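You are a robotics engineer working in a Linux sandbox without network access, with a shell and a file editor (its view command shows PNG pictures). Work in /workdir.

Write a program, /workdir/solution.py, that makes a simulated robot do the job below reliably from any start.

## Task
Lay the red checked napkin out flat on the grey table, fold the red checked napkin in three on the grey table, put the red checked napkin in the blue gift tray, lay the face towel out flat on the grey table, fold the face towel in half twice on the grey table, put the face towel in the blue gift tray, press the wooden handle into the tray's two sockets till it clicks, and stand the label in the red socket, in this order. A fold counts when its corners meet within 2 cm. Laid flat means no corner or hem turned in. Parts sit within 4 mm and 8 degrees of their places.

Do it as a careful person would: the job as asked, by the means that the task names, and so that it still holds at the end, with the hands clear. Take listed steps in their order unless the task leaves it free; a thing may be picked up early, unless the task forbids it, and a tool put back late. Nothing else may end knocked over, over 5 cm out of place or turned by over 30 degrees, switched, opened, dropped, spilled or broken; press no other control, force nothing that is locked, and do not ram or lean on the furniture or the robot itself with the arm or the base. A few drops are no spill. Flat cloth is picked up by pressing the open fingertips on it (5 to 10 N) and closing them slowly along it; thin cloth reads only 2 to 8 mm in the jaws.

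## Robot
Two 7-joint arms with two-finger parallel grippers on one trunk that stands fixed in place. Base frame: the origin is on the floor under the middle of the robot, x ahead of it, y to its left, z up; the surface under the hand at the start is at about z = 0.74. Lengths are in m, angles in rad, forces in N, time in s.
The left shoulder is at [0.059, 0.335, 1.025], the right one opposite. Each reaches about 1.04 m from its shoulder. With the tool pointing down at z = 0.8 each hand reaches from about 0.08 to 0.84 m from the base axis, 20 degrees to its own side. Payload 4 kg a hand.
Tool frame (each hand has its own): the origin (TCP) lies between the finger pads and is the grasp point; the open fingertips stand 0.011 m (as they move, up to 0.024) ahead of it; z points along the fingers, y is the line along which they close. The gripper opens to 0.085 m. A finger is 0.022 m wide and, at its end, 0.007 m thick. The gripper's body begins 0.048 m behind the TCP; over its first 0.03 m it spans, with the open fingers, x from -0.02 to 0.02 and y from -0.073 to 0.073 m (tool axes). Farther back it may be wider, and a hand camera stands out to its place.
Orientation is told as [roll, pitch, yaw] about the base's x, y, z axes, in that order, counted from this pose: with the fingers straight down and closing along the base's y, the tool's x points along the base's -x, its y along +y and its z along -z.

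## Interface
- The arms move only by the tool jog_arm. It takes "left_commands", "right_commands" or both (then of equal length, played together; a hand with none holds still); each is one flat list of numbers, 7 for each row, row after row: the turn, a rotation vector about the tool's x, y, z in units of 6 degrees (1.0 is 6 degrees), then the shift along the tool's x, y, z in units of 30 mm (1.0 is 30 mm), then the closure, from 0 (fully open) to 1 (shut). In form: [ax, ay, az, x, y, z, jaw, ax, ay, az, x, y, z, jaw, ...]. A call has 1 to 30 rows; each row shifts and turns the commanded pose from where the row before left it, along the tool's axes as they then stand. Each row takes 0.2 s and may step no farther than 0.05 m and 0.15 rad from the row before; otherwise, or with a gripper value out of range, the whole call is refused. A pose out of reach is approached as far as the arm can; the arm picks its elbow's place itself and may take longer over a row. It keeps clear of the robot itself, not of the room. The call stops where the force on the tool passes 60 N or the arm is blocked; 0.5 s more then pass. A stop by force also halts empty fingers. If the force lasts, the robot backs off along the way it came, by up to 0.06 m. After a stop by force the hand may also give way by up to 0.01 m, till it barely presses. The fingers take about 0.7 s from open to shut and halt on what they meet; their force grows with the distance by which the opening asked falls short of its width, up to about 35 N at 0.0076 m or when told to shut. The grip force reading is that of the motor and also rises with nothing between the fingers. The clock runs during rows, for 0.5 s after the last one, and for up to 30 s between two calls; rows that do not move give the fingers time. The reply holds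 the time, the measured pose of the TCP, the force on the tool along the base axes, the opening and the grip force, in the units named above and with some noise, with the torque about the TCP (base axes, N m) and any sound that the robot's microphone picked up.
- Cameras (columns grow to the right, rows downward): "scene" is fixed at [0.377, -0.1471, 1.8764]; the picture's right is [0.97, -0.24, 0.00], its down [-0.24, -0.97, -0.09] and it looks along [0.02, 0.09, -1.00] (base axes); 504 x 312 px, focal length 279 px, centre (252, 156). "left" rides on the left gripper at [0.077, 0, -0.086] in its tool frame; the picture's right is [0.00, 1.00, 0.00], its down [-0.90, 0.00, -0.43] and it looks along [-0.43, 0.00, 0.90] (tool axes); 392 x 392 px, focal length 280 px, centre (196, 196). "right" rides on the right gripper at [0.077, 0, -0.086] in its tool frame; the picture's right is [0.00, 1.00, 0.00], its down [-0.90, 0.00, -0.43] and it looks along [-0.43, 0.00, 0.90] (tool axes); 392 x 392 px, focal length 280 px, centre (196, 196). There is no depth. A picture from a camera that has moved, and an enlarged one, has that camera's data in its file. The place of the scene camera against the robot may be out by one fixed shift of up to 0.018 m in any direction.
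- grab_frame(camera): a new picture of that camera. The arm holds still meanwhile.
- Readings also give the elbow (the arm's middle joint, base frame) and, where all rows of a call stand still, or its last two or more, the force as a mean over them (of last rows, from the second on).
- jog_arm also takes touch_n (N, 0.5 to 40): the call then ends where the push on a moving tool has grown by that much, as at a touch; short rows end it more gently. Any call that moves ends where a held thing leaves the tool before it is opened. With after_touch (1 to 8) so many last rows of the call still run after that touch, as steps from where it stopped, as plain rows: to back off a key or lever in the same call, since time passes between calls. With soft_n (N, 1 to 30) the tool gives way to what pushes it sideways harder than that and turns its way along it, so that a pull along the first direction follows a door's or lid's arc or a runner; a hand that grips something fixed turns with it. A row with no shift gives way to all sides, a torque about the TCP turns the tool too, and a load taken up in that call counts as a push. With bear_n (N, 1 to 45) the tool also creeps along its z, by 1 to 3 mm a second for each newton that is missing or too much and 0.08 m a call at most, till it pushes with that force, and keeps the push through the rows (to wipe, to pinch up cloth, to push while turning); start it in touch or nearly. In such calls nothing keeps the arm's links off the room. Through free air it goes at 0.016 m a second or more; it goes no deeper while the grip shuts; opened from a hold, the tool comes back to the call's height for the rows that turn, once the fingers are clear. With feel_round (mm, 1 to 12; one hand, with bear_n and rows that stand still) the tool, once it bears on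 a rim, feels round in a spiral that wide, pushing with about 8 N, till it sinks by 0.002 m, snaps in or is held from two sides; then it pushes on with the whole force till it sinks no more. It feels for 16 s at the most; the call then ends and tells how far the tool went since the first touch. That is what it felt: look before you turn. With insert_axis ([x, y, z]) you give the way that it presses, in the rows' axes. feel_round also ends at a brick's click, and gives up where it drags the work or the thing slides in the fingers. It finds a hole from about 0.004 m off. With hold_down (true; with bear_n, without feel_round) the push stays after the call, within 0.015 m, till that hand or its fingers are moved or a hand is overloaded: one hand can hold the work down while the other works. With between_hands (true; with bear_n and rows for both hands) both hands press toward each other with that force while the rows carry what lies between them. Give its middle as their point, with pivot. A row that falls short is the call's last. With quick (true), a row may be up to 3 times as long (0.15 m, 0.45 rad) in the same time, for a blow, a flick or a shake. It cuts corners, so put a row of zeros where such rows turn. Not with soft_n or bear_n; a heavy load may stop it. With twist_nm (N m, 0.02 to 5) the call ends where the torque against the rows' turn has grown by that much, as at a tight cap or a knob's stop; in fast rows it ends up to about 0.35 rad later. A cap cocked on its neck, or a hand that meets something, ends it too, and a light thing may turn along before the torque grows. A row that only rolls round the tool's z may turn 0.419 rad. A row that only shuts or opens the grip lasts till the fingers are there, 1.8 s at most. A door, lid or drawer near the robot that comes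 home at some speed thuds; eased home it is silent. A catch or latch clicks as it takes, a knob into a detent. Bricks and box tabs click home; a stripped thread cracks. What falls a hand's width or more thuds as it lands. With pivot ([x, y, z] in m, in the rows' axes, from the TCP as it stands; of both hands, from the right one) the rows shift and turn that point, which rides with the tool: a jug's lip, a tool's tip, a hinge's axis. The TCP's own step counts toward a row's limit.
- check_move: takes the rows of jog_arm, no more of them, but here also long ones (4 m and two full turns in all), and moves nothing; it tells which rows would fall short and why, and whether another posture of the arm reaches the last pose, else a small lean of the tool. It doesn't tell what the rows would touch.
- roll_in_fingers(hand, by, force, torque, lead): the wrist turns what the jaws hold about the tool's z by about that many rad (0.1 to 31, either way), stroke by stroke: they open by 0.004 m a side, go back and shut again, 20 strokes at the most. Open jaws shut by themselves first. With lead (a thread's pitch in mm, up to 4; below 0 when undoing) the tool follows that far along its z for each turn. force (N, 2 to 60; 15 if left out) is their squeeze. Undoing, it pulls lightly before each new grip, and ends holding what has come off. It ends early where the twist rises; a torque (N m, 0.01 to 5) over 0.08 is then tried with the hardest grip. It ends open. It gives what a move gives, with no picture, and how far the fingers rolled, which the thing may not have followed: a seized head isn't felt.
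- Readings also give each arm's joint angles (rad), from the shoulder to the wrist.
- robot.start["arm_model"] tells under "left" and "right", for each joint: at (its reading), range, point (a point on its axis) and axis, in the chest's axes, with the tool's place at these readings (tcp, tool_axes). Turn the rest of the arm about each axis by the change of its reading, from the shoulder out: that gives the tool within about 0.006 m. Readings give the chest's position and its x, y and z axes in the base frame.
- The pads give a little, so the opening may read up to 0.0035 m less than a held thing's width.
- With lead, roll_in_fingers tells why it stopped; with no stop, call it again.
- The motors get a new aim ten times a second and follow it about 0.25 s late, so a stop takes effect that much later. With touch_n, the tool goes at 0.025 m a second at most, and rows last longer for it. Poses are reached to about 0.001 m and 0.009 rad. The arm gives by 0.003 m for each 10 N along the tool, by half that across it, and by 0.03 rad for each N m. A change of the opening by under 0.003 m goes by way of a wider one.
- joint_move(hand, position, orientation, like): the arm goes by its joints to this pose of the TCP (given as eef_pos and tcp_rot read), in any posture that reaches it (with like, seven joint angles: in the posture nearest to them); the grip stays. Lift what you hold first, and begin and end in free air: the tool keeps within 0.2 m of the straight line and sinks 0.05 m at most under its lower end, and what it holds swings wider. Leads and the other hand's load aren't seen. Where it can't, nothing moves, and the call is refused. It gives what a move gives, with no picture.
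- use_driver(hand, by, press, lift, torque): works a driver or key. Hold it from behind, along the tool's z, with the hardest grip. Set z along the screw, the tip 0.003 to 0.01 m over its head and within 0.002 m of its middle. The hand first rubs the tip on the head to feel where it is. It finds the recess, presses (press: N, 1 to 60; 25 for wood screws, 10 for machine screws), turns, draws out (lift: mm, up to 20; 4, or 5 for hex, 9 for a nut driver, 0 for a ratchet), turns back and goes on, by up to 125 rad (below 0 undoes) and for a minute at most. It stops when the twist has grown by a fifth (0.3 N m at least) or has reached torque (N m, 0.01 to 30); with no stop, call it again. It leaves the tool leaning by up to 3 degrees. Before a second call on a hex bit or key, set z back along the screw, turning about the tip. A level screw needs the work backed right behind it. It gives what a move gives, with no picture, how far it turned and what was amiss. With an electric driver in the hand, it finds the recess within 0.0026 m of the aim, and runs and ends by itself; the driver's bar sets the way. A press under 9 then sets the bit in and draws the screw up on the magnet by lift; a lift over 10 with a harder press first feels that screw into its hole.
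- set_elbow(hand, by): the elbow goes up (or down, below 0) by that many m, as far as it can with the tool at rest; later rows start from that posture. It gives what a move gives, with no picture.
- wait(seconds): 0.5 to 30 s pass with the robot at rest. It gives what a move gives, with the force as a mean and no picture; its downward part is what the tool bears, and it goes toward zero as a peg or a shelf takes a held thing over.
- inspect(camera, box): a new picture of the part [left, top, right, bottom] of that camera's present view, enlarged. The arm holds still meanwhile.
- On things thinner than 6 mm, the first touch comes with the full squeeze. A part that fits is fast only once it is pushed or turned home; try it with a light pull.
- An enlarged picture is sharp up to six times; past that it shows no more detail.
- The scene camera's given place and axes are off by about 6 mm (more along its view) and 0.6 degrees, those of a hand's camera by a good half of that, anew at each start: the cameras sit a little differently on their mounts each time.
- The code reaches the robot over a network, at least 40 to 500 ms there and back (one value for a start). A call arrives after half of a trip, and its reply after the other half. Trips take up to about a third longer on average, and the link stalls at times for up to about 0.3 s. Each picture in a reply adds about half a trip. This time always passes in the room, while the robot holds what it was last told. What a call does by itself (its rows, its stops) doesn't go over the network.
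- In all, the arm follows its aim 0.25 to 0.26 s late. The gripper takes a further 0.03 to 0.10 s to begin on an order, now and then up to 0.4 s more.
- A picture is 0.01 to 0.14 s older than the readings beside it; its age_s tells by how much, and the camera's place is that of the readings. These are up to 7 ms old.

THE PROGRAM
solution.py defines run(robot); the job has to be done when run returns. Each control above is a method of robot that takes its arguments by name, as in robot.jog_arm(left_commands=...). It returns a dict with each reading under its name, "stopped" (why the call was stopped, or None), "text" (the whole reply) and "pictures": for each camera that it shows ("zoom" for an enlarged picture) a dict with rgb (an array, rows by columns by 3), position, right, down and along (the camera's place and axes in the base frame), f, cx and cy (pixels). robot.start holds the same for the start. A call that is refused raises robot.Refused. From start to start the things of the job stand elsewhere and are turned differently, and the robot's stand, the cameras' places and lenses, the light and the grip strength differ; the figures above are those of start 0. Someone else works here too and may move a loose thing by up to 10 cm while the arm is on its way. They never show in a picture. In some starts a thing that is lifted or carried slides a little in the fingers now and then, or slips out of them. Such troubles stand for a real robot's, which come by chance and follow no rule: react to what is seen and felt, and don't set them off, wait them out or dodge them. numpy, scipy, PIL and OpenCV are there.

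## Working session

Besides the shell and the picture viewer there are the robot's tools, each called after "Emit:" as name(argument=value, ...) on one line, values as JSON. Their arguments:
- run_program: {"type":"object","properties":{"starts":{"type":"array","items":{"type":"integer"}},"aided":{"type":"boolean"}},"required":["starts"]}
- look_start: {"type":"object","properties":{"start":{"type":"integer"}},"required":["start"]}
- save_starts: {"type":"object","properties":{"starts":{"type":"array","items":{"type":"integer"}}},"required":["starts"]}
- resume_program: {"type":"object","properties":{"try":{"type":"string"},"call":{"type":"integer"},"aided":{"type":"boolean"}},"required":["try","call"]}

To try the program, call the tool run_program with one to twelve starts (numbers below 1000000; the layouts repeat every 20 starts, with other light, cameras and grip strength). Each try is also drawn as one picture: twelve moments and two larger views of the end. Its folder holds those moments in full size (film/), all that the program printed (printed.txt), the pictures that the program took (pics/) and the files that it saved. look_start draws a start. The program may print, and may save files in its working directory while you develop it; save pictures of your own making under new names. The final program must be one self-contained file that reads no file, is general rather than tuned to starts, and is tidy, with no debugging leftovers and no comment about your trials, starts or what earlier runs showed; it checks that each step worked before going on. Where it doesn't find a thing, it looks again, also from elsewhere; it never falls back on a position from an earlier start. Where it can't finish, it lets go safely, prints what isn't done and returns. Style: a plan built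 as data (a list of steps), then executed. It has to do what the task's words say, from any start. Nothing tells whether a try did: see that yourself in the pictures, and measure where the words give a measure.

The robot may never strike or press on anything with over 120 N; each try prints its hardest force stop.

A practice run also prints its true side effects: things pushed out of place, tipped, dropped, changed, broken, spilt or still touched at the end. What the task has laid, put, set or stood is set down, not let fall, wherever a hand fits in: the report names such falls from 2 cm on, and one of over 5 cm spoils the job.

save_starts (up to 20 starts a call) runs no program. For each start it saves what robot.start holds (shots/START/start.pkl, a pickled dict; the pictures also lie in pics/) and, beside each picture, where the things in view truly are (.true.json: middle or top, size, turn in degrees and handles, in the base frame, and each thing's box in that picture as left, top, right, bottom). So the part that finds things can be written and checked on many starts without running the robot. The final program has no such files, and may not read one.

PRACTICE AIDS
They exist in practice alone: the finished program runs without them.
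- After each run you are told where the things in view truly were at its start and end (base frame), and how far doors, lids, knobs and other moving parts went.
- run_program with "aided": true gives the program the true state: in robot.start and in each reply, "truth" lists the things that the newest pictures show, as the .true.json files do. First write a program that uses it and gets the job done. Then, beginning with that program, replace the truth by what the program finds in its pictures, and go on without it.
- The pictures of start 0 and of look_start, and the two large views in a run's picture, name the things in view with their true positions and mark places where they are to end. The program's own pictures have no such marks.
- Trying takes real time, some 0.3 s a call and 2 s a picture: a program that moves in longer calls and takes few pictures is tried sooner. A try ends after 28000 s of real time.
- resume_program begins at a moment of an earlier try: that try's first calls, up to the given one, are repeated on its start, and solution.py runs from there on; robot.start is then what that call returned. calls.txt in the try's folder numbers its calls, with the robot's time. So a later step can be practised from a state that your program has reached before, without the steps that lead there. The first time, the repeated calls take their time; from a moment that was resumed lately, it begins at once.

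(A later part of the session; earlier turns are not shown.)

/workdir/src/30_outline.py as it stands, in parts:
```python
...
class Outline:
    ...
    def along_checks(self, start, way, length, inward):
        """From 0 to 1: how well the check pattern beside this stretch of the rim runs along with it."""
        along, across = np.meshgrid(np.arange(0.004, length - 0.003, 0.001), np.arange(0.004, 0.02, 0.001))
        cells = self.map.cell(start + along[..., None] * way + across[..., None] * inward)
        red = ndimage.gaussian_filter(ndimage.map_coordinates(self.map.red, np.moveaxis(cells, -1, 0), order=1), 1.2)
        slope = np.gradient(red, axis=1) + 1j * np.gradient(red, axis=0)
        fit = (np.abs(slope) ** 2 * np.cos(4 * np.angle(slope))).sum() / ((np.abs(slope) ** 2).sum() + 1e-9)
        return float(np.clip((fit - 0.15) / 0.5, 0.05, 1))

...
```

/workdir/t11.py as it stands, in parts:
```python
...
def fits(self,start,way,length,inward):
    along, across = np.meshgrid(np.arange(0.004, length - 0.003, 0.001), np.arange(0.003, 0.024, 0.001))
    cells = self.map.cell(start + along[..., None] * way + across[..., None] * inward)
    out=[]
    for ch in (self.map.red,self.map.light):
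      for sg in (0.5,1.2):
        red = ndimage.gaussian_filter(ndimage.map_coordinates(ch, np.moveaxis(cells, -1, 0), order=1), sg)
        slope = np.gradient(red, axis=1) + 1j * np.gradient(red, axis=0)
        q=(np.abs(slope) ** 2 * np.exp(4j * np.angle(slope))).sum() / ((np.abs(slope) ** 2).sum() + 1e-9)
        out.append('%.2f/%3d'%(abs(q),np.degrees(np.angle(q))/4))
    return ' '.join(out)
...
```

```bash
cd /workdir && cat src/50_cloth.py
```

```text
# ------------------------------------------------------------ cloth handling

class Cloth:
    def __init__(self, name, side, thickness, gap, margin, mask, checked):
        self.name, self.side, self.thickness, self.mask, self.checked = name, side, thickness, mask, checked
        self.gap, self.margin = gap, margin


NAPKIN = Cloth("red checked napkin", 0.25, 0.002, 0.024, 0.005, napkin_mask, True)
TOWEL = Cloth("face towel", 0.277, 0.004, 0.032, 0.006, towel_mask, False)
CARRY_Z = 0.96
V = dict(press=0, shake=0)
Bite = namedtuple("Bite", "at inward")                       # a point of the rim, and the way into the cloth
Grip = namedtuple("Grip", "poses gap middle turn spacing way")


def fingertips_at(xy, z, yaw, pitch=0.0, roll=0.0, opening=0.0):
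    """The tool pose that puts the middle between the fingertips' lowest edges on this point."""
    p = pose(xy, z, yaw, pitch, roll)
    axes = axes_of(p)
    p[:3] -= axes[:, 2] * tip_reach(opening)
    p[2] += 0.006 * abs(axes[2, 0])
    return p


def camera_over(xy, z, yaw=0.0, pitch=0.0, roll=0.0):
    """The tool pose at this height whose camera has this spot of the table in the clear middle of its picture."""
    p = pose(xy, z, yaw, pitch, roll)
    eye, ray = axes_of(p) @ [0.077, 0, -0.086], axes_of(p) @ [-0.24, 0, 0.97]
    return shifted(p, *-(eye + ray * (TABLE_Z - z - eye[2]) / ray[2])[:2])


def lean_for(spacing):
    """How far two hands that stand this far apart lean outward, so that their cameras clear each other."""
    return float(np.clip(np.arccos(np.clip((spacing / 2 - 0.01) / 0.13, -1, 1)) - 0.725, 0.0, 0.62))


def other(hand):
    return HANDS[1 - HANDS.index(hand)]


class Worker:
    def __init__(self, robot):
        self.arms = Arms(robot)
        self.robot = robot
        self.mount = {h: np.zeros(6) for h in HANDS}
        self.blocks = {}

    def picture(self, hand, box=None):
        arms = self.arms
        if box is None:
            picture = arms.note(self.robot.grab_frame(camera=hand))["pictures"][hand]
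        else:
            picture = arms.note(self.robot.inspect(camera=hand, box=[int(v) for v in box]))["pictures"]["zoom"]
        view = View(picture).remounted(self.mount[hand])
        view.blank_fingers(arms.measured(hand), arms.opening(hand))
        keep_view(view, arms.reading)
        return view

    def parked(self, hand):
        return pose((0.42, 0.40), 1.08, 0.8, 0.1) if hand == "left" else pose((0.42, -0.45), 1.08, -0.8, 0.1)

    def calibrate(self, hand):
        side, views = SIDE[hand], []
        middle = np.array([0.46, 0.13 + 0.06 * side])
        for dx, dy, z, yaw, pitch in ((0, -0.12, 1.05, 0.1, 0), (0, 0.1, 1.03, 0.1, 0), (0, 0, 0.96, 0.1, -0.3), (0.1, 0, 1.0, 1.57, 0.5),
                                      (-0.08, 0, 1.0, 1.57, 0.5), (0, 0, 0.96, 3.14, 0.6), (0, 0.1, 1.03, 3.14, 0), (0, -0.12, 1.05, 3.14, 0)):
            self.arms.move({hand: camera_over(middle + [dx, dy], z, yaw * side, pitch), other(hand): self.parked(other(hand))})
            self.robot.wait(seconds=0.5)
            views.append(self.picture(hand))
        error = mount_error(views)
        if error is not None:
            self.mount[hand] += error

    def look_at_cloth(self, cloth, hand, xy, z=1.12):
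        self.arms.move({hand: camera_over(xy, z), other(hand): self.parked(other(hand))}, {h: FULL_OPENING for h in HANDS})
        view = self.picture(hand)
        m = Map(view, TABLE_Z + cloth.thickness, (0.25, 0.85), (xy[1] - 0.36, xy[1] + 0.36))
        outline = Outline(m, cloth.mask(m))
        pixels = view.project(np.c_[outline.ring, np.full(len(outline.ring), m.z)])
        low, high = pixels.min(0) - 22, pixels.max(0) + 22
        half = min((high - low).max() / 2, 196)
        middle = np.clip((low + high) / 2, half, 392 - half)
        view = self.picture(hand, [*(middle - half), *(middle + half)])
        low, high = outline.ring.min(0) - 0.045, outline.ring.max(0) + 0.045
        m = Map(view, m.z, (low[0], high[0]), (low[1], high[1]))
        return Outline(m, cloth.mask(m))

    def pinch_poses(self, cloth, hand, bite, yaw, gap):
        """The poses with this yaw, upright ones first, in which the hand can pinch the rim here."""
        reach, spot = self.arms.reach[hand], bite.at + bite.inward * (gap / 2 + cloth.margin)
        poses = [fingertips_at(spot, TABLE_Z + cloth.thickness, yaw, pitch, opening=gap) for pitch in (0, 0.15, -0.15, 0.3, -0.3, 0.45, -0.45, 0.6, -0.6)]
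        return [p for p in poses if reach.can_wind(p) and max(reach.shortfall(p), reach.shortfall(shifted(p, dz=0.05))) <= 0
                and clearance(p, gap, self.blocks.values()) > 0.004]

    def one_hand_grip(self, cloth, bite, gap):
        """The easiest hand and pose to pinch the rim here with fingers that close across it, or None."""
        options = []
        for hand in HANDS:
            for way in (1, -1):
                yaw = nearest_turn(bearing(bite.inward) + way * QUARTER, SIDE[hand] * 2.2)
                for p in self.pinch_poses(cloth, hand, bite, yaw, gap)[:1]:
                    cost = 3 * abs(p[4]) + 0.15 * abs(yaw) - SIDE[hand] * (p[1] + 0.1) * 3
                    options.append((cost, Grip({hand: p}, gap, p[:2], 0, 0, way)))
        return min(options, key=lambda o: o[0])[1] if options else None

    def two_hand_grip(self, cloth, bites, gap):
        """The easiest poses for two hands to pinch the rim at these two places, or None."""
        options = []
        for order, way in itertools.product((bites, bites[::-1]), (1, -1)):
            left, right = (b.at + b.inward * (gap / 2 + cloth.margin) for b in order)
            turn = nearest_turn(bearing(left - right) - QUARTER, 0)
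            askew = [nearest_turn(bearing(-way * b.inward) - turn, 0) for b in order]
            if abs(turn) > 1.95:
                continue
            choices = [self.pinch_poses(cloth, h, b, turn + SIDE[h] * QUARTER + a, gap) for h, b, a in zip(HANDS, order, askew)]
            for p, q in sorted(itertools.product(*choices), key=lambda pq: pq[0][4] ** 2 + pq[1][4] ** 2):
                if hands_apart(p, q, gap) > 0.015:
                    cost = abs(p[4]) + abs(q[4]) + 0.3 * abs(turn) + np.abs(askew).sum()
                    options.append((cost, Grip(dict(left=p, right=q), gap, (left + right) / 2, turn, np.linalg.norm(left - right), way)))
                    break
        return min(options, key=lambda o: o[0])[1] if options else None

    def pair(self, middle, z, turn, spacing, twists=(0, 0)):
        """Poses for two hands side by side that lean away from each other; their fingers close along `turn`."""
        poses = {}
        for hand, twist in zip(HANDS, twists):
            lean = lean_for(spacing)
            pitch, roll = np.arctan(np.tan(lean) * np.cos(twist)), np.arcsin(np.sin(lean) * np.sin(twist))
            poses[hand] = fingertips_at(middle + SIDE[hand] * spacing / 2 * heading(turn + QUARTER), z,
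                                        turn + SIDE[hand] * QUARTER + twist, pitch, roll)
        return poses

    def carry(self, stations, **options):
        poses = [self.pair(np.array(s[0]), *s[1:]) for s in stations]
        return self.arms.move({h: [p[h] for p in poses] for h in HANDS}, **options)

    def holding(self, hand):
        return self.arms.gap[hand] < 0.001 and self.arms.opening(hand) > 0.0006

    def pinch(self, grip, force=7.0):
        """Presses the open fingertips on the cloth, closes them along it and tells whether they hold it."""
        arms, spots = self.arms, grip.poses
        gaps = {h: grip.gap for h in spots}
        paths = {h: [shifted(p, dz=max(CARRY_Z - p[2], 0.1)), shifted(p, dz=0.012)] for h, p in spots.items()}
        for hand in HANDS:
            paths.setdefault(hand, [self.parked(hand)] * 2)
        arms.move(paths, gaps)
        arms.move({h: shifted(p, dz=-0.002) for h, p in spots.items()}, speed=0.02, touch_n=4)
        arms.hold(gaps, 3, bear_n=force)
        state(arms, 'touch', list(spots))
        arms.hold({h: np.linspace(grip.gap, 0, 5)[1:] for h in spots}, 4, bear_n=force)
        state(arms, 'shut', list(spots))
        arms.move({h: shifted(arms.aim[h], dz=0.03) for h in spots}, speed=0.05)
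        state(arms, 'lifted', list(spots))
        return all(self.holding(h) for h in spots)

    def let_go(self, hands):
        arms = self.arms
        arms.hold({h: 0.04 for h in hands})
        arms.move({h: shifted(arms.aim[h], dz=max(0.0, 0.88 - arms.aim[h][2])) for h in hands})

    def shake(self, hands, way):
        if V['shake']:
            self.arms.play({h: [shifted(self.arms.aim[h], *(way * d)) for d in (0.05, -0.05, 0.05, -0.05, 0.05, 0, 0, 0)] for h in hands}, quick=True)

    def lay_by_tip(self, cloth, hand, yaw):
        """Lets the cloth hang from this hand, shakes it out and draws it along the table."""
        arms = self.arms
        here = arms.aim[hand]
        length = cloth.side * 1.41 - 0.015
        start = fingertips_at((0.44, -0.24), TABLE_Z + length + 0.025, yaw)
        arms.move({hand: [shifted(here, dz=np.clip(start[2] - here[2], 0, 0.15)),
                          np.r_[here[:2] * 0.7 + start[:2] * 0.3, start[2], here[3] * 0.7 + yaw * 0.3, 0, 0], start]}, speed=0.18)
        state(arms, 'hang', [hand])
        if self.holding(hand):
            self.shake([hand], np.array([0.6, 0.8]))
        if self.holding(hand):
            arms.move({hand: [fingertips_at((0.44, -0.22 + length * np.sin(t)), TABLE_Z + 0.014 + (length + 0.01) * (1 - t / QUARTER), yaw)
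                              for t in np.linspace(0, QUARTER, 6)[1:]]}, speed=0.14)
        held = self.holding(hand)
        self.let_go([hand])
        return np.array([0.0, -1.0]) if held else None

    def hang_and_lay(self, cloth, grip):
        hand, = grip.poses
        if not self.pinch(grip):
            return self.let_go([hand])
        return self.lay_by_tip(cloth, hand, 0.0 if grip.way > 0 else SIDE[hand] * np.pi)

    def spread_and_lay(self, cloth, grip, stretch):
        """Lifts the cloth by two points of its rim, spreads it and draws it out over the table."""
        arms = self.arms
        if not self.pinch(grip):
            return self.let_go(HANDS)
        spacing, top = grip.spacing, TABLE_Z + cloth.side + 0.06
        twists = np.array([grip.poses[h][3] - grip.turn - SIDE[h] * QUARTER for h in HANDS])
        centre = np.array([0.47, -0.125])
        self.carry([(grip.middle + (centre - grip.middle) * t * t, TABLE_Z + 0.1 + (top - TABLE_Z - 0.1) * min(1, 1.5 * t),
                     grip.turn * (1 - t), spacing, twists * (1 - t)) for t in np.linspace(0, 1, 7)], speed=0.18)
        if stretch and all(self.holding(h) for h in HANDS):
            self.carry([(centre, top, 0, s) for s in np.linspace(spacing, cloth.side * 1.12, 5)[1:]], speed=0.025, touch_n=3)
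            tips = [arms.measured(h)[:3] + axes_of(arms.measured(h))[:, 2] * tip_reach(0) for h in HANDS]
            log('stretched', spacing, np.linalg.norm(tips[0] - tips[1]), arms.force('left'), arms.force('right'), str(arms.reading['stopped'])[:60])
            spacing = max(spacing, np.linalg.norm(tips[0] - tips[1]) - 0.008)
            if spacing > cloth.side * 1.03:
                arms.hold({"right": 0.04})
            else:
                self.carry([(centre, top, 0, spacing)])
                self.shake(HANDS, np.array([1.0, 0]))
        state(arms, 'hang')
        snap(arms, 'scene')
        held = [h for h in HANDS if self.holding(h)]
        if len(held) == 2:
            y, end = centre[1], centre[0] + grip.way * (cloth.side / 2 - 0.01)
            if grip.way > 0:
                way = [(0.25, top - TABLE_Z), (0.26, 0.16), (0.36, 0.08), (end - 0.06, 0.04), (end, 0.02)]
            else:
                way = [(0.69 + (end - 0.69) * np.sin(t), 0.02 + (cloth.side - 0.01) * (1 - t / QUARTER)) for t in np.linspace(0, QUARTER, 6)]
                way = [(0.69, top - TABLE_Z)] + way
            way += [(end, cloth.thickness + 0.005)]
            self.carry([((x, y), TABLE_Z + z, 0, spacing) for x, z in way], speed=0.13)
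            state(arms, 'down')
            held = [h for h in HANDS if self.holding(h)]
        if len(held) == 1 and arms.aim[held[0]][2] > TABLE_Z + 0.06:
            hand, = held
            arms.move({other(hand): self.parked(other(hand))})
            return self.lay_by_tip(cloth, hand, 0.0)
        if V['press'] and len(held) == 2:
            arms.hold({h: 0 for h in HANDS}, 3, bear_n=V['press'])
            arms.hold({h: np.linspace(0, grip.gap, 4)[1:] for h in HANDS}, 3)
            arms.move({h: shifted(arms.aim[h], dz=0.12) for h in HANDS})
        else:
            self.let_go(HANDS)
        return np.array([-grip.way, 0.0]) if len(held) == 2 else None

    def choices(self, cloth, outline, trail):
        """Ways to take the cloth up, each with its worth: (worth, bites, whether to stretch it)."""
        def hem(corner, k, length):
            inward = left_of(corner.ways[k]) * (1, -1)[k]
            return outline.along_checks(corner.at, corner.ways[k], max(length, 0.02), inward) if cloth.checked else 0.85

        corners, found = outline.corners, []
        trust = {}
        for c in corners:
            lag = 0.1 if trail is None else (outline.ring @ trail).max() - c.at @ trail
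            trust[c] = c.squareness * np.sqrt(hem(c, 0, min(c.lengths[0], 0.045)) * hem(c, 1, min(c.lengths[1], 0.045)))
            trust[c] *= 1.0 if lag < 0.025 else 0.85
            sticks_out = (outline.middle - c.at) @ c.inward / cloth.side
            found.append((0.1 * trust[c] + 0.04 * sticks_out + 0.1 * max(0, 1 - lag / 0.05), [Bite(c.at, c.inward)], False))
        for c in corners:
            for k, (run, length) in enumerate(zip(c.runs, c.lengths)):
                if 0.11 < length < cloth.side + 0.02:
                    way = unit(run[-1] - c.at)
                    inward = left_of(way) * (1, -1)[k]
                    partner = max([trust[d] for d in corners if np.linalg.norm(d.at - run[-1]) < 0.02], default=0)
                    share = min(length / cloth.side, 1)
                    worth = np.sqrt(trust[c] * hem(c, k, length)) * (0.1 + 0.6 * share + 0.5 * partner * share ** 4)
                    found.append((worth, [Bite(c.at + way * d, inward) for d in (0.015, length - 0.015)], share < 0.96))
        for c, d in itertools.combinations(corners, 2):
            if 0.09 < np.linalg.norm(c.at - d.at) < cloth.side * 1.03:
                found.append((0.6 * trust[c] * trust[d], [Bite(c.at, c.inward), Bite(d.at, d.inward)], True))
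        return sorted(found, key=lambda f: -f[0])

    def unfold_once(self, cloth, outline, trail, gap):
        for worth, bites, stretch in self.choices(cloth, outline, trail):
            grip = self.two_hand_grip(cloth, bites, gap) if len(bites) == 2 else self.one_hand_grip(cloth, bites[0], gap)
            log('choice', worth, [np.round(b.at, 3).tolist() for b in bites], stretch, grip and (round(grip.turn, 2), grip.way))
            if grip:
                draw(outline, [b.at + b.inward * d for b in bites for d in (0, 0.02)], 'o')
                return self.spread_and_lay(cloth, grip, stretch) if len(bites) == 2 else self.hang_and_lay(cloth, grip)
```

```bash
cd /workdir && cat src/90_dev.py body.py build.sh t10.py mock.py summ.py dv.py
```

```text
# ---- development helpers
import pickle, time
_T0 = time.time()
def log(*a):
    with open('log.txt', 'a') as f:
        print('%5.0f' % (time.time() - _T0), *[np.round(x, 4).tolist() if isinstance(x, (np.ndarray, float)) else x for x in a], file=f)
def state(A, tag='', hands=HANDS):
    r = A.reading
    for h in hands:
        e = A.measured(h) - A.aim[h]
        log(tag, h, 't', r['time'], 'p', np.round(A.measured(h), 3), 'err', np.round(e * 1000, 1), 'F', r[h + '_ft_force'], 'open', r[h + '_opening'], 'q', np.round(r[h + '_joint angles'], 1), (r['stopped'] or '')[:40], ' '.join(l[:200] for l in r['text'].split('\n') if 'out of reach' in l and l.startswith(h)))
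def truth(r, name):
    t = r.get('truth') or []
    if isinstance(t, dict): t = t['things']
    return [x for x in t if x['name'] == name]
def snap(A, cam, name=None, box=None):
    r = A.note(A.robot.grab_frame(camera=cam) if box is None else A.robot.inspect(camera=cam, box=box))
    p = r['pictures'][cam if box is None else 'zoom']
    if name: pickle.dump((p, {k: v for k, v in r.items() if k != 'pictures'}), open(name + '.pkl', 'wb'))
    return p
LAYOUTS={0: [0.485, 0.245, 1.071, 0.433, -0.154, 1.101], 1: [0.44, 0.134, 1.06, 0.422, -0.183, 1.065], 2: [0.439, 0.138, 1.091, 0.48, -0.256, 1.003], 3: [0.517, 0.169, 1.043, 0.438, -0.141, 1.051], 4: [0.485, 0.246, 1.078, 0.5, -0.212, 1.016], 5: [0.437, 0.143, 1.089, 0.508, -0.193, 1.023], 6: [0.439, 0.137, 1.061, 0.417, -0.194, 1.072], 7: [0.407, 0.213, 1.084, 0.509, -0.19, 1.044], 8: [0.486, 0.243, 1.037, 0.498, -0.218, 1.026], 9: [0.51, 0.185, 1.012, 0.409, -0.21, 1.083], 10: [0.43, 0.163, 1.068, 0.429, -0.166, 1.098], 11: [0.498, 0.218, 1.06, 0.481, -0.253, 1.054], 12: [0.499, 0.214, 0.995, 0.478, -0.259, 1.062], 13: [0.411, 0.207, 1.095, 0.478, -0.259, 1.012], 14: [0.482, 0.252, 0.995, 0.49, -0.236, 1.042], 15: [0.509, 0.19, 1.032, 0.477, -0.261, 1.008], 16: [0.483, 0.25, 1.05, 0.416, -0.195, 1.099], 17: [0.518, 0.164, 1.019, 0.42, -0.187, 1.096], 18: [0.505, 0.201, 1.028, 0.506, -0.198, 1.006], 19: [0.419, 0.189, 1.071, 0.429, -0.167, 1.071]}
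def which(robot):
    v=np.array(robot.start['left_eef_pos']+robot.start['right_eef_pos'])
    return min(LAYOUTS,key=lambda i:np.linalg.norm(v-LAYOUTS[i]))
_N = [0]
def keep_view(view, reading):
    _N[0] += 1
    import copy
    v = dict(view.__dict__); v['rgb'] = v['rgb'].astype(np.uint8)
    pickle.dump((v, {k: x for k, x in reading.items() if k != 'pictures'}), open('v%03d.pkl' % _N[0], 'wb'))
def load_view(f):
    v, r = pickle.load(open(f, 'rb')); o = View.__new__(View); o.__dict__.update(v); o.rgb = o.rgb.astype(np.float32); return o, r
def draw(o, extra=(), name=None):
    m = o.map; im = np.clip(m.rgb, 0, 255).astype(np.uint8).copy()
    c = lambda p: tuple(int(round(v)) for v in m.cell(p)[::-1])
    for p in o.ring[::4]: cv2.circle(im, c(p), 0, (0, 0, 0))
    for k in o.corners:
        col = (0, 160, 0) if k.squareness > 0.5 else (255, 0, 255)
        if k.squareness > 0.3:
            for r in k.runs: cv2.line(im, c(k.at), c(r[-1]), (0, 0, 255), 1)
        cv2.circle(im, c(k.at), 4, col, 1); cv2.putText(im, '%d' % (k.squareness * 100), c(k.at - k.inward * 0.014 + [0.004, -0.008]), 0, 0.4, col, 1)
    for p in extra: cv2.circle(im, c(p), 3, (0, 255, 255), -1)
    if name: cv2.imwrite('%s_%03d.png' % (name, _N[0]), im[..., ::-1])
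    return im

def cached_calibration(W):
    import os
    C = pickle.load(open('/workdir/calib.pkl', 'rb')) if os.path.exists('/workdir/calib.pkl') else {}
    for k, (p, e) in C.items():
        if np.allclose(p, W.robot.start['pictures']['scene']['position'], atol=2e-4):
            W.mount = dict(left=e[0], right=e[1]); log('cached', k); return
    for h in HANDS: W.calibrate(h)
def guarded(f):
    def run(robot):
        try: f(robot)
        except Exception:
            import traceback; t = traceback.format_exc(); log(t); print('CRASH', t.strip().split('\n')[-1][:100])
    return run
def set_blocks(W,r):
    for t in r['truth']['things'] if isinstance(r['truth'],dict) else r['truth']:
        if t['name'] in ('trimmings holder','tray handle','label','gift tray','woven caddy'):
            W.blocks[t['name']]=Block(t['centre'],np.radians(t['yaw']),t['size'][0],t['size'][1],t['foot_top_z'][1])
def push_holder(W):
    A=W.arms
    H=truth(W.robot.start,'trimmings holder')[0]; c=np.array(H['centre'][:2]); a=np.radians(H['yaw'])+QUARTER
    goal=np.array([0.76,-0.11])
    at=lambda c,a,back,z=0.747: fingertips_at(c-heading(a)*(0.031+back),z,a,-0.5,0,FULL_OPENING)
    A.move({'right':[at(c,a,0.02,0.98),at(c,a,0.02)],'left':[W.parked('left')]*2})
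    goal[1]=c[1]+np.clip(goal[1]-c[1],-0.3*(goal[0]-c[0]),0.3*(goal[0]-c[0]))
    A.move({'right':[at(c,a,0),at(goal,0,0)]},speed=0.06,spin=0.2); state(A,'pushed',['right'])
    A.move({'right':[at(goal,0,0.03),at(goal,0,0.08,0.95)]})
    W.blocks['woven caddy']=Block((0.84,0.39),QUARTER,0.22,0.12,0.85); set_blocks(W,W.robot.start)
    snap(A,'scene'); set_blocks(W,A.reading)
@guarded
def run(robot):
    W=Worker(robot); A=W.arms; k=which(robot)
    cached_calibration(W)
    push_holder(W)
    cloth=TOWEL if k in (0,1,2) else NAPKIN
    V['shake']=k%2; V['press']=3*(k//2%2)
    if cloth is NAPKIN: cloth.gap=(0.02,0.024,0.028)[k%3]
    else: cloth.gap=(0.026,0.03,0.034)[k%3]
    o=W.look_at_cloth(cloth,'left',(0.62,0.22) if cloth is TOWEL else (0.42,0.22),1.05)
    trail=None; more=0
    for it in range(7):
        t=W.unfold_once(cloth,o,trail,cloth.gap+more)
        more=0 if t is not None else more+0.006
        if t is not None: trail=t
        if trail is None: o=W.look_at_cloth(cloth,'left',(0.5,0.1))
        else: o=W.look_at_cloth(cloth,'right',(0.46,-0.08))
        box=o.rectangle(); log('area',o.area,'box',np.linalg.norm(box-np.roll(box,1,0),axis=1)[:2],o.whole)
    draw(o,[],'o')
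#!/bin/bash
# usage: build.sh body.py  -> solution.py and sol.py
cat src/[1-8]*.py src/90_dev.py > sol.py
[ -n "$1" ] && cat sol.py $1 > solution.py
python3 -m py_compile sol.py solution.py
from sol import *
import sol,glob,pickle,sys
from dv import sheet
class R: start=pickle.load(open('shots/3/start.pkl','rb'))
W=Worker(R); ims=[]; labs=[]
W.blocks={'t':Block((0.492,-0.415),0,0.37,0.246,0.797),'h':Block((0.76,-0.11),QUARTER,0.313,0.05,0.89)}
def outline_of(f,cloth):
    v,r=load_view(f); c=v.on_level([[0,0],[391,0],[0,391],[391,391]],0.742)
    m=Map(v,TABLE_Z+cloth.thickness,(c[:,0].min(),min(c[:,0].max(),0.85)),(c[:,1].min(),c[:,1].max())); return Outline(m,cloth.mask(m))
if __name__=='__main__':
  for f in sys.argv[2:]:
    cloth=NAPKIN if sys.argv[1]=='n' else TOWEL
    o=outline_of(f,cloth)
    for worth,bites,st in W.choices(cloth,o,np.array([0,-1.])):
        g=W.two_hand_grip(cloth,bites,cloth.gap) if len(bites)==2 else W.one_hand_grip(cloth,bites[0],cloth.gap)
        if g: break
    ims.append(draw(o,[b.at+b.inward*d for b in bites for d in (0,0.02)])); labs.append('%s %.2f %.1f %d'%(f[9:-4],worth,g.turn,g.way))
  sheet(ims,cols=8,size=220,labels=labs)
"""Dry run: replays kinematics only, with stored pictures, to catch coding errors."""
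import sys,pickle,numpy as np,os,glob,runpy,json
from scipy.spatial.transform import Rotation as R
class Refused(Exception): pass
D=np.diag([-1.,1,-1])
class Mock:
    Refused=Refused
    def __init__(s,k,views):
        s.start=pickle.load(open(f'/workdir/shots/{k}/start.pkl','rb')); s.r={a:b for a,b in s.start.items() if a!='pictures'}
        T=json.load(open(glob.glob(f'/workdir/shots/{k}/pics/*scene.true.json')[0])); s.start['truth']=s.r['truth']=T
        s.views=views; s.n=0; s.k=0
    def rep(s,**k): return dict(s.r,stopped=None,text='',pictures={},**k)
    def jog_arm(s,**k):
        for h in ('left','right'):
            if h+'_commands' not in k: continue
            rows=np.reshape(k[h+'_commands'],(-1,7)); assert 0<len(rows)<=30
            p=np.array(s.r[h+'_eef_pos']); M=R.from_euler('xyz',s.r[h+'_tcp_rot']).as_matrix()@D; q=3 if k.get('quick') else 1
            for r in rows:
                assert np.linalg.norm(r[3:6])*.03<=.05*q and np.linalg.norm(r[:3])*.10472<=.15*q and 0<=r[6]<=1,(h,r)
                p=p+M@r[3:6]*.03; M=M@R.from_rotvec(r[:3]*.10472).as_matrix()
            s.r[h+'_eef_pos']=p.tolist(); s.r[h+'_tcp_rot']=R.from_matrix(M@D).as_euler('xyz').tolist(); s.r[h+'_opening']=max(0.002,0.0853*(1-r[6]))
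        return s.rep()
    def wait(s,**k): return s.rep()
    def grab_frame(s,camera):
        r=s.rep()
        if camera=='scene': r['pictures']={'scene':s.start['pictures']['scene']}; return r
        s.k+=1; r['pictures']={camera:s.pic()}; return r
    def pic(s):
        v=pickle.load(open(s.views[s.k%len(s.views)],'rb'))[0]
        return dict(rgb=v['rgb'],position=v['eye'],right=v['axes'][:,0],down=v['axes'][:,1],along=v['axes'][:,2],f=v['f'],cx=v['centre'][0]+.5,cy=v['centre'][1]+.5)
    def inspect(s,camera,box):
        r=s.rep(); r['pictures']={'zoom':s.pic()}; return r
views=[os.path.abspath(f) for f in sys.argv[2:]]
os.makedirs('/tmp/mock',exist_ok=True); os.chdir('/tmp/mock'); [os.remove(f) for f in glob.glob('*')]
runpy.run_path('/workdir/solution.py')['run'](Mock(int(sys.argv[1]),views))
import sys,re,glob
for d in sorted(glob.glob(f'runs/{sys.argv[1]}_start*'),key=lambda d:int(d.split('start')[1])):
    out=[]
    for l in open(d+'/log.txt'):
        m=re.match(r'\s*\d+ (lifted|hang|down) (l|r).*open ([0-9.]*)',l)
        if m: out.append(m[1][0]+m[2]+'%.0f'%(float(m[3])*1e4))
        elif 'STOP' in l: out.append('SLIP' if 'held thing' in l else 'REACH' if 'out of reach' in l else 'STOP')
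        elif ' area ' in l: out.append('A%.0f |'%(float(l.split()[2])*1e4))
    print(d.split('start')[1],' '.join(out))
import sys,glob,pickle,numpy as np,cv2
from PIL import Image, ImageDraw
def load(f): return pickle.load(open(f,'rb'))
def sheet(ims,out='tmp/m.png',cols=6,size=None,labels=None):
    ims=[Image.fromarray(np.asarray(i).astype(np.uint8)).convert('RGB') for i in ims]
    if size: ims=[im.resize((size,int(im.height*size/im.width)),Image.LANCZOS) for im in ims]
    w=max(i.width for i in ims);h=max(i.height for i in ims); cols=min(cols,len(ims))
    W=Image.new('RGB',(w*cols,h*((len(ims)+cols-1)//cols)))
    for k,im in enumerate(ims):
        W.paste(im,((k%cols)*w,(k//cols)*h))
        if labels:
            d=ImageDraw.Draw(W); d.rectangle([(k%cols)*w,(k//cols)*h,(k%cols)*w+6*len(labels[k])+4,(k//cols)*h+12],fill=(0,0,0)); d.text(((k%cols)*w+2,(k//cols)*h),labels[k],fill=(255,255,255))
    W.save(out)
def lab(f): return f.split('/')[-2].split('start')[-1]+'/'+f.split('/')[-1][:-4]
if __name__=='__main__':
    fs=sys.argv[3:]
    sheet([load(f)[0]['rgb'] if f.endswith('pkl') else np.array(Image.open(f).convert('RGB')) for f in fs],cols=int(sys.argv[1]),size=int(sys.argv[2]),labels=[lab(f.replace('/pics','')) for f in fs])
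```

```bash
cd /workdir && python3 - <<'E'
import re
s=open('src/30_outline.py').read()
s=s.replace("order=1), 1.2)\n        slope","order=1), 0.5)\n        slope").replace("np.clip((fit - 0.15) / 0.5, 0.05, 1)","np.clip((fit - 0.08) / 0.25, 0.05, 1)").replace("np.arange(0.004, 0.02, 0.001))","np.arange(0.003, 0.024, 0.001))")
open('src/30_outline.py','w').write(s)
s=open('src/50_cloth.py').read()
s=s.replace('napkin", 0.25,','napkin", 0.262,')
open('src/50_cloth.py','w').write(s)
E
./build.sh body.py && python3 t10.py n runs/009_start{3,6,9,12,18}/v0{04,06,08}.pkl && python3 mock.py 3 runs/009_start3/v00{4,6,8}.pkl && tail -5 /tmp/mock/log.txt
```

```text
    3 stretched 0.1688 0.2934 [0.0, -0.1, -0.1] [0.6, 0.0, 0.2] None
    3 hang left t 0.0 p [0.47, 0.022, 1.086, 1.571, -0.0, -0.0] err [0.0, -0.0, -0.0, 0.0, -0.0, -0.0] F [0.0, -0.1, -0.1] open 0.002 q [-0.0, 0.5, -0.6, 1.3, 0.3, 1.4, 2.6]  
    3 hang right t 0.0 p [0.47, -0.272, 1.086, -1.571, -0.0, -0.0] err [0.1, 0.0, 0.1, 0.0, -0.0, -0.0] F [0.6, 0.0, 0.2] open 0.04 q [-0.0, 0.4, -0.7, 1.5, 0.2, 1.4, 2.5]  
    3 hang left t 0.0 p [0.44, -0.24, 1.143, -0.0, -0.19, -0.286] err [-0.0, -0.0, -0.0, -0.0, -0.0, 0.0] F [0.0, -0.1, -0.1] open 0.002 q [-0.0, 0.5, -0.6, 1.3, 0.3, 1.4, 2.6]  
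    3 area 0.0134 box [0.1552, 0.1866] False
```

View /workdir/tmp/m.png

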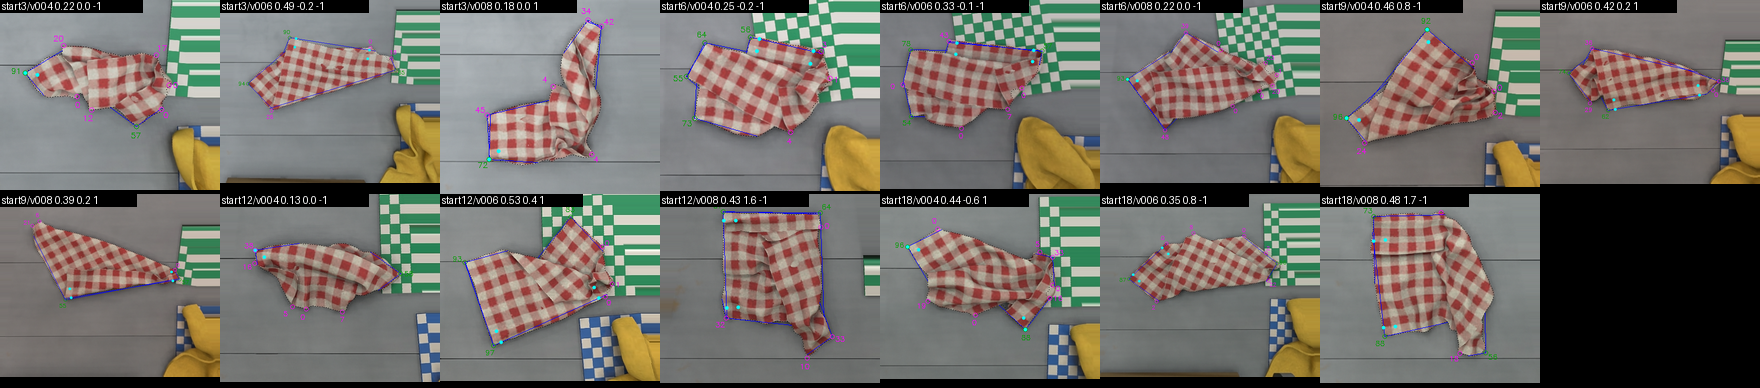

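Emit:
run_program(starts=[0,1,2,3,4,5,6,7,8,9,10,11], aided=true)

```text
start 0: the program ran to its end; ended at 231 s after 103 calls; force stops 0; side effects: none; picture: runs/014_start0/film.png
truly, at the start (base frame, m): red checked napkin middle [0.412, 0.218, 0.767]; grey table top [0.605, -0.1, 0.74], turned -90.0 degrees; blue gift tray top [0.5, -0.415, 0.743], turned -90.0 degrees; face towel middle [0.636, 0.221, 0.76]; label middle [0.584, 0.062, 0.79], turned -76.0 degrees; tray handle middle [0.62, -0.093, 0.819], turned -76.0 degrees; woven table mat middle [0.394, 0.215, 0.741], turned -89.0 degrees; woven table mat middle [0.631, 0.247, 0.741], turned -86.0 degrees; trimmings holder middle [0.617, -0.069, 0.752], turned -76.0 degrees; gift tray middle [0.492, -0.415, 0.769], turned -90.0 degrees
truly, at the end (base frame, m): red checked napkin middle [0.413, 0.22, 0.766]; grey table top [0.605, -0.1, 0.74], turned -90.0 degrees; blue gift tray top [0.5, -0.415, 0.743], turned -90.0 degrees; face towel middle [0.492, -0.126, 0.743]; label middle [0.76, 0.038, 0.79], turned -89.0 degrees; tray handle middle [0.757, -0.12, 0.818], turned -90.0 degrees; woven table mat middle [0.394, 0.215, 0.741], turned -89.0 degrees; woven table mat middle [0.627, 0.246, 0.741], turned -85.0 degrees

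start 1: the program ran to its end; ended at 235 s after 103 calls; force stops 0; side effects: none; picture: runs/014_start1/film.png
truly, at the start (base frame, m): red checked napkin middle [0.41, 0.22, 0.767]; grey table top [0.605, -0.1, 0.74], turned -90.0 degrees; blue gift tray top [0.5, -0.415, 0.743], turned -90.0 degrees; face towel middle [0.636, 0.224, 0.761]; label middle [0.631, 0.026, 0.79], turned -80.0 degrees; tray handle middle [0.655, -0.131, 0.819], turned -80.0 degrees; woven table mat middle [0.403, 0.22, 0.741], turned -96.0 degrees; woven table mat middle [0.625, 0.217, 0.741], turned -93.0 degrees; gift tray middle [0.492, -0.415, 0.769], turned -90.0 degrees; trimmings holder middle [0.654, -0.107, 0.752], turned -80.0 degrees
truly, at the end (base frame, m): red checked napkin middle [0.41, 0.223, 0.766]; grey table top [0.605, -0.1, 0.74], turned -90.0 degrees; blue gift tray top [0.5, -0.415, 0.743], turned -90.0 degrees; face towel middle [0.448, -0.117, 0.743]; label middle [0.76, 0.027, 0.79], turned -90.0 degrees; tray handle middle [0.757, -0.131, 0.818], turned -90.0 degrees; woven table mat middle [0.403, 0.22, 0.741], turned -96.0 degrees; woven table mat middle [0.626, 0.217, 0.741], turned -93.0 degrees

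start 2: the program ran to its end; ended at 265 s after 107 calls; force stops 0; side effects: none; picture: runs/014_start2/film.png
truly, at the start (base frame, m): red checked napkin middle [0.416, 0.217, 0.766]; grey table top [0.605, -0.1, 0.74], turned -90.0 degrees; blue gift tray top [0.5, -0.415, 0.743], turned -90.0 degrees; face towel middle [0.637, 0.221, 0.759]; label middle [0.664, 0.01, 0.79], turned -66.0 degrees; tray handle middle [0.725, -0.136, 0.819], turned -66.0 degrees; gift tray middle [0.492, -0.415, 0.769], turned -90.0 degrees; woven table mat middle [0.387, 0.156, 0.741], turned -88.0 degrees; trimmings holder middle [0.719, -0.113, 0.752], turned -66.0 degrees; woven table mat middle [0.649, 0.163, 0.741], turned -98.0 degrees
truly, at the end (base frame, m): red checked napkin middle [0.416, 0.217, 0.766]; grey table top [0.605, -0.1, 0.74], turned -90.0 degrees; blue gift tray top [0.5, -0.415, 0.743], turned -90.0 degrees; face towel middle [0.495, -0.125, 0.743]; label middle [0.746, 0.032, 0.79], turned -80.0 degrees; tray handle middle [0.768, -0.124, 0.818], turned -81.0 degrees; woven table mat middle [0.387, 0.156, 0.741], turned -88.0 degrees

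start 3: the program ran to its end; ended at 227 s after 98 calls; force stops 0; side effects: none; picture: runs/014_start3/film.png
truly, at the start (base frame, m): red checked napkin middle [0.412, 0.22, 0.768]; grey table top [0.605, -0.1, 0.74], turned -90.0 degrees; blue gift tray top [0.5, -0.415, 0.743], turned -90.0 degrees; face towel middle [0.638, 0.22, 0.76]; label middle [0.722, 0.054, 0.79], turned -98.0 degrees; tray handle middle [0.698, -0.103, 0.819], turned -98.0 degrees; woven table mat middle [0.624, 0.253, 0.741], turned -88.0 degrees; woven table mat middle [0.396, 0.236, 0.741], turned -95.0 degrees; trimmings holder middle [0.704, -0.079, 0.752], turned -98.0 degrees; gift tray middle [0.492, -0.415, 0.769], turned -90.0 degrees
truly, at the end (base frame, m): red checked napkin middle [0.445, -0.117, 0.743]; grey table top [0.605, -0.1, 0.74], turned -90.0 degrees; blue gift tray top [0.5, -0.415, 0.743], turned -90.0 degrees; face towel middle [0.638, 0.22, 0.76]; label middle [0.762, 0.042, 0.79], turned -90.0 degrees; tray handle middle [0.758, -0.116, 0.818], turned -90.0 degrees; woven table mat middle [0.397, 0.236, 0.741], turned -95.0 degrees; woven table mat middle [0.624, 0.253, 0.741], turned -88.0 degrees

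start 4: the program ran to its end; ended at 213 s after 90 calls; force stops 0; side effects: none; picture: runs/014_start4/film.png
truly, at the start (base frame, m): red checked napkin middle [0.412, 0.219, 0.768]; grey table top [0.605, -0.1, 0.74], turned -90.0 degrees; blue gift tray top [0.5, -0.415, 0.743], turned -90.0 degrees; face towel middle [0.636, 0.223, 0.76]; label middle [0.588, 0.031, 0.79], turned -76.0 degrees; tray handle middle [0.623, -0.124, 0.819], turned -76.0 degrees; trimmings holder middle [0.62, -0.1, 0.752], turned -76.0 degrees; gift tray middle [0.492, -0.415, 0.769], turned -90.0 degrees; woven table mat middle [0.398, 0.238, 0.741], turned -82.0 degrees; woven table mat middle [0.648, 0.201, 0.741], turned -81.0 degrees
truly, at the end (base frame, m): red checked napkin middle [0.495, -0.092, 0.742]; grey table top [0.605, -0.1, 0.74], turned -90.0 degrees; blue gift tray top [0.5, -0.415, 0.743], turned -90.0 degrees; face towel middle [0.636, 0.223, 0.76]; label middle [0.76, 0.03, 0.79], turned -89.0 degrees; tray handle middle [0.757, -0.128, 0.818], turned -90.0 degrees; woven table mat middle [0.399, 0.238, 0.741], turned -82.0 degrees

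start 5: the program ran to its end; ended at 254 s after 98 calls; force stops 0; side effects: none; picture: runs/014_start5/film.png
truly, at the start (base frame, m): red checked napkin middle [0.413, 0.225, 0.768]; grey table top [0.605, -0.1, 0.74], turned -90.0 degrees; blue gift tray top [0.5, -0.415, 0.743], turned -90.0 degrees; face towel middle [0.636, 0.222, 0.76]; label middle [0.663, 0.043, 0.79], turned -114.0 degrees; tray handle middle [0.597, -0.102, 0.819], turned -114.0 degrees; trimmings holder middle [0.609, -0.081, 0.752], turned -114.0 degrees; gift tray middle [0.492, -0.415, 0.769], turned -90.0 degrees; woven table mat middle [0.383, 0.155, 0.741], turned -89.0 degrees; woven table mat middle [0.595, 0.257, 0.741], turned -91.0 degrees
truly, at the end (base frame, m): red checked napkin middle [0.437, -0.13, 0.746]; grey table top [0.605, -0.1, 0.74], turned -90.0 degrees; blue gift tray top [0.5, -0.415, 0.743], turned -90.0 degrees; face towel middle [0.636, 0.222, 0.76]; label middle [0.761, 0.023, 0.79], turned -90.0 degrees; tray handle middle [0.758, -0.134, 0.818], turned -90.0 degrees; woven table mat middle [0.595, 0.257, 0.741], turned -91.0 degrees; woven table mat middle [0.383, 0.154, 0.741], turned -89.0 degrees

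start 6: the program ran to its end; ended at 194 s after 89 calls; force stops 0; side effects: none; picture: runs/014_start6/film.png
truly, at the start (base frame, m): red checked napkin middle [0.411, 0.219, 0.767]; grey table top [0.605, -0.1, 0.74], turned -90.0 degrees; blue gift tray top [0.5, -0.415, 0.743], turned -90.0 degrees; face towel middle [0.637, 0.22, 0.759]; label middle [0.555, 0.065, 0.79], turned -82.0 degrees; tray handle middle [0.575, -0.092, 0.819], turned -82.0 degrees; woven table mat middle [0.396, 0.118, 0.741], turned -82.0 degrees; trimmings holder middle [0.575, -0.068, 0.752], turned -82.0 degrees; gift tray middle [0.492, -0.415, 0.769], turned -90.0 degrees; woven table mat middle [0.654, 0.216, 0.741], turned -93.0 degrees
truly, at the end (base frame, m): red checked napkin middle [0.459, 0.011, 0.75]; grey table top [0.605, -0.1, 0.74], turned -90.0 degrees; blue gift tray top [0.5, -0.415, 0.743], turned -90.0 degrees; face towel middle [0.637, 0.22, 0.759]; label middle [0.76, 0.031, 0.79], turned -89.0 degrees; tray handle middle [0.759, -0.127, 0.818], turned -90.0 degrees; woven table mat middle [0.396, 0.118, 0.741], turned -82.0 degrees; woven table mat middle [0.654, 0.216, 0.741], turned -93.0 degrees

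start 7: the program ran to its end; ended at 267 s after 104 calls; force stops 0; side effects: none; picture: runs/014_start7/film.png
truly, at the start (base frame, m): red checked napkin middle [0.401, 0.225, 0.764]; grey table top [0.605, -0.1, 0.74], turned -90.0 degrees; blue gift tray top [0.5, -0.415, 0.743], turned -90.0 degrees; face towel middle [0.636, 0.224, 0.762]; label middle [0.648, 0.065, 0.79], turned -92.0 degrees; tray handle middle [0.638, -0.094, 0.819], turned -92.0 degrees; trimmings holder middle [0.642, -0.07, 0.752], turned -92.0 degrees; woven table mat middle [0.387, 0.127, 0.741], turned -90.0 degrees; gift tray middle [0.492, -0.415, 0.769], turned -90.0 degrees; woven table mat middle [0.651, 0.221, 0.741], turned -98.0 degrees
truly, at the end (base frame, m): red checked napkin middle [0.488, -0.108, 0.742]; grey table top [0.605, -0.1, 0.74], turned -90.0 degrees; blue gift tray top [0.5, -0.415, 0.743], turned -90.0 degrees; face towel middle [0.636, 0.224, 0.762]; label middle [0.762, 0.034, 0.79], turned -90.0 degrees; tray handle middle [0.758, -0.124, 0.818], turned -90.0 degrees; woven table mat middle [0.387, 0.127, 0.741], turned -90.0 degrees; woven table mat middle [0.651, 0.221, 0.741], turned -98.0 degrees

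start 8: the program ran to its end; ended at 203 s after 90 calls; force stops 0; side effects: none; picture: runs/014_start8/film.png
truly, at the start (base frame, m): red checked napkin middle [0.41, 0.219, 0.767]; grey table top [0.605, -0.1, 0.74], turned -90.0 degrees; blue gift tray top [0.5, -0.415, 0.743], turned -90.0 degrees; face towel middle [0.633, 0.223, 0.759]; label middle [0.602, 0.057, 0.79], turned -70.0 degrees; tray handle middle [0.654, -0.093, 0.819], turned -70.0 degrees; woven table mat middle [0.401, 0.2, 0.741], turned -88.0 degrees; gift tray middle [0.492, -0.415, 0.769], turned -90.0 degrees; woven table mat middle [0.661, 0.234, 0.741], turned -92.0 degrees; trimmings holder middle [0.649, -0.069, 0.752], turned -70.0 degrees
truly, at the end (base frame, m): red checked napkin middle [0.428, 0.081, 0.755]; grey table top [0.605, -0.1, 0.74], turned -90.0 degrees; blue gift tray top [0.5, -0.415, 0.743], turned -90.0 degrees; face towel middle [0.633, 0.223, 0.759]; label middle [0.759, 0.051, 0.79], turned -89.0 degrees; tray handle middle [0.757, -0.107, 0.818], turned -90.0 degrees; woven table mat middle [0.401, 0.2, 0.741], turned -88.0 degrees; woven table mat middle [0.661, 0.234, 0.741], turned -92.0 degrees

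start 9: the program ran to its end; ended at 206 s after 94 calls; force stops 0; side effects: none; picture: runs/014_start9/film.png
truly, at the start (base frame, m): red checked napkin middle [0.409, 0.225, 0.765]; grey table top [0.605, -0.1, 0.74], turned -90.0 degrees; blue gift tray top [0.5, -0.415, 0.743], turned -90.0 degrees; face towel middle [0.636, 0.224, 0.762]; label middle [0.52, 0.059, 0.79], turned -75.0 degrees; tray handle middle [0.559, -0.095, 0.819], turned -75.0 degrees; woven table mat middle [0.403, 0.247, 0.741], turned -97.0 degrees; woven table mat middle [0.633, 0.237, 0.741], turned -92.0 degrees; trimmings holder middle [0.556, -0.071, 0.752], turned -75.0 degrees; gift tray middle [0.492, -0.415, 0.769], turned -90.0 degrees; woven caddy middle [0.84, 0.39, 0.795], turned -86.0 degrees
truly, at the end (base frame, m): red checked napkin middle [0.427, 0.076, 0.752]; grey table top [0.605, -0.1, 0.74], turned -90.0 degrees; blue gift tray top [0.5, -0.415, 0.743], turned -90.0 degrees; face towel middle [0.636, 0.224, 0.762]; label middle [0.76, 0.036, 0.79], turned -89.0 degrees; tray handle middle [0.757, -0.122, 0.818], turned -90.0 degrees; woven table mat middle [0.386, 0.246, 0.741], turned -97.0 degrees; woven table mat middle [0.633, 0.237, 0.741], turned -92.0 degrees

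start 10: the program ran to its end; ended at 243 s after 101 calls; force stops 0; side effects: none; picture: runs/014_start10/film.png
truly, at the start (base frame, m): red checked napkin middle [0.405, 0.227, 0.764]; grey table top [0.605, -0.1, 0.74], turned -90.0 degrees; blue gift tray top [0.5, -0.415, 0.743], turned -90.0 degrees; face towel middle [0.636, 0.223, 0.759]; label middle [0.565, 0.017, 0.79], turned -86.0 degrees; tray handle middle [0.572, -0.142, 0.819], turned -86.0 degrees; woven table mat middle [0.389, 0.226, 0.741], turned -94.0 degrees; trimmings holder middle [0.573, -0.117, 0.752], turned -86.0 degrees; woven table mat middle [0.643, 0.23, 0.741], turned -81.0 degrees; gift tray middle [0.492, -0.415, 0.769], turned -90.0 degrees
truly, at the end (base frame, m): red checked napkin middle [0.449, -0.127, 0.742]; grey table top [0.605, -0.1, 0.74], turned -90.0 degrees; blue gift tray top [0.5, -0.415, 0.743], turned -90.0 degrees; face towel middle [0.636, 0.223, 0.759]; label middle [0.761, 0.023, 0.79], turned -90.0 degrees; tray handle middle [0.758, -0.135, 0.818], turned -90.0 degrees; woven table mat middle [0.389, 0.226, 0.741], turned -94.0 degrees; woven table mat middle [0.643, 0.23, 0.741], turned -81.0 degrees

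start 11: the program ran to its end; ended at 241 s after 100 calls; force stops 0; side effects: none; picture: runs/014_start11/film.png
truly, at the start (base frame, m): red checked napkin middle [0.412, 0.22, 0.769]; grey table top [0.605, -0.1, 0.74], turned -90.0 degrees; blue gift tray top [0.5, -0.415, 0.743], turned -90.0 degrees; face towel middle [0.636, 0.224, 0.762]; label middle [0.628, 0.027, 0.79], turned -95.0 degrees; tray handle middle [0.611, -0.131, 0.819], turned -95.0 degrees; woven table mat middle [0.393, 0.189, 0.741], turned -97.0 degrees; gift tray middle [0.492, -0.415, 0.769], turned -90.0 degrees; woven table mat middle [0.618, 0.228, 0.741], turned -86.0 degrees; trimmings holder middle [0.616, -0.107, 0.752], turned -95.0 degrees
truly, at the end (base frame, m): red checked napkin middle [0.454, -0.128, 0.742]; grey table top [0.605, -0.1, 0.74], turned -90.0 degrees; blue gift tray top [0.5, -0.415, 0.743], turned -90.0 degrees; face towel middle [0.636, 0.224, 0.762]; label middle [0.762, 0.023, 0.79], turned -90.0 degrees; tray handle middle [0.758, -0.135, 0.818], turned -90.0 degrees; woven table mat middle [0.394, 0.189, 0.741], turned -97.0 degrees; woven table mat middle [0.618, 0.228, 0.741], turned -86.0 degrees
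```

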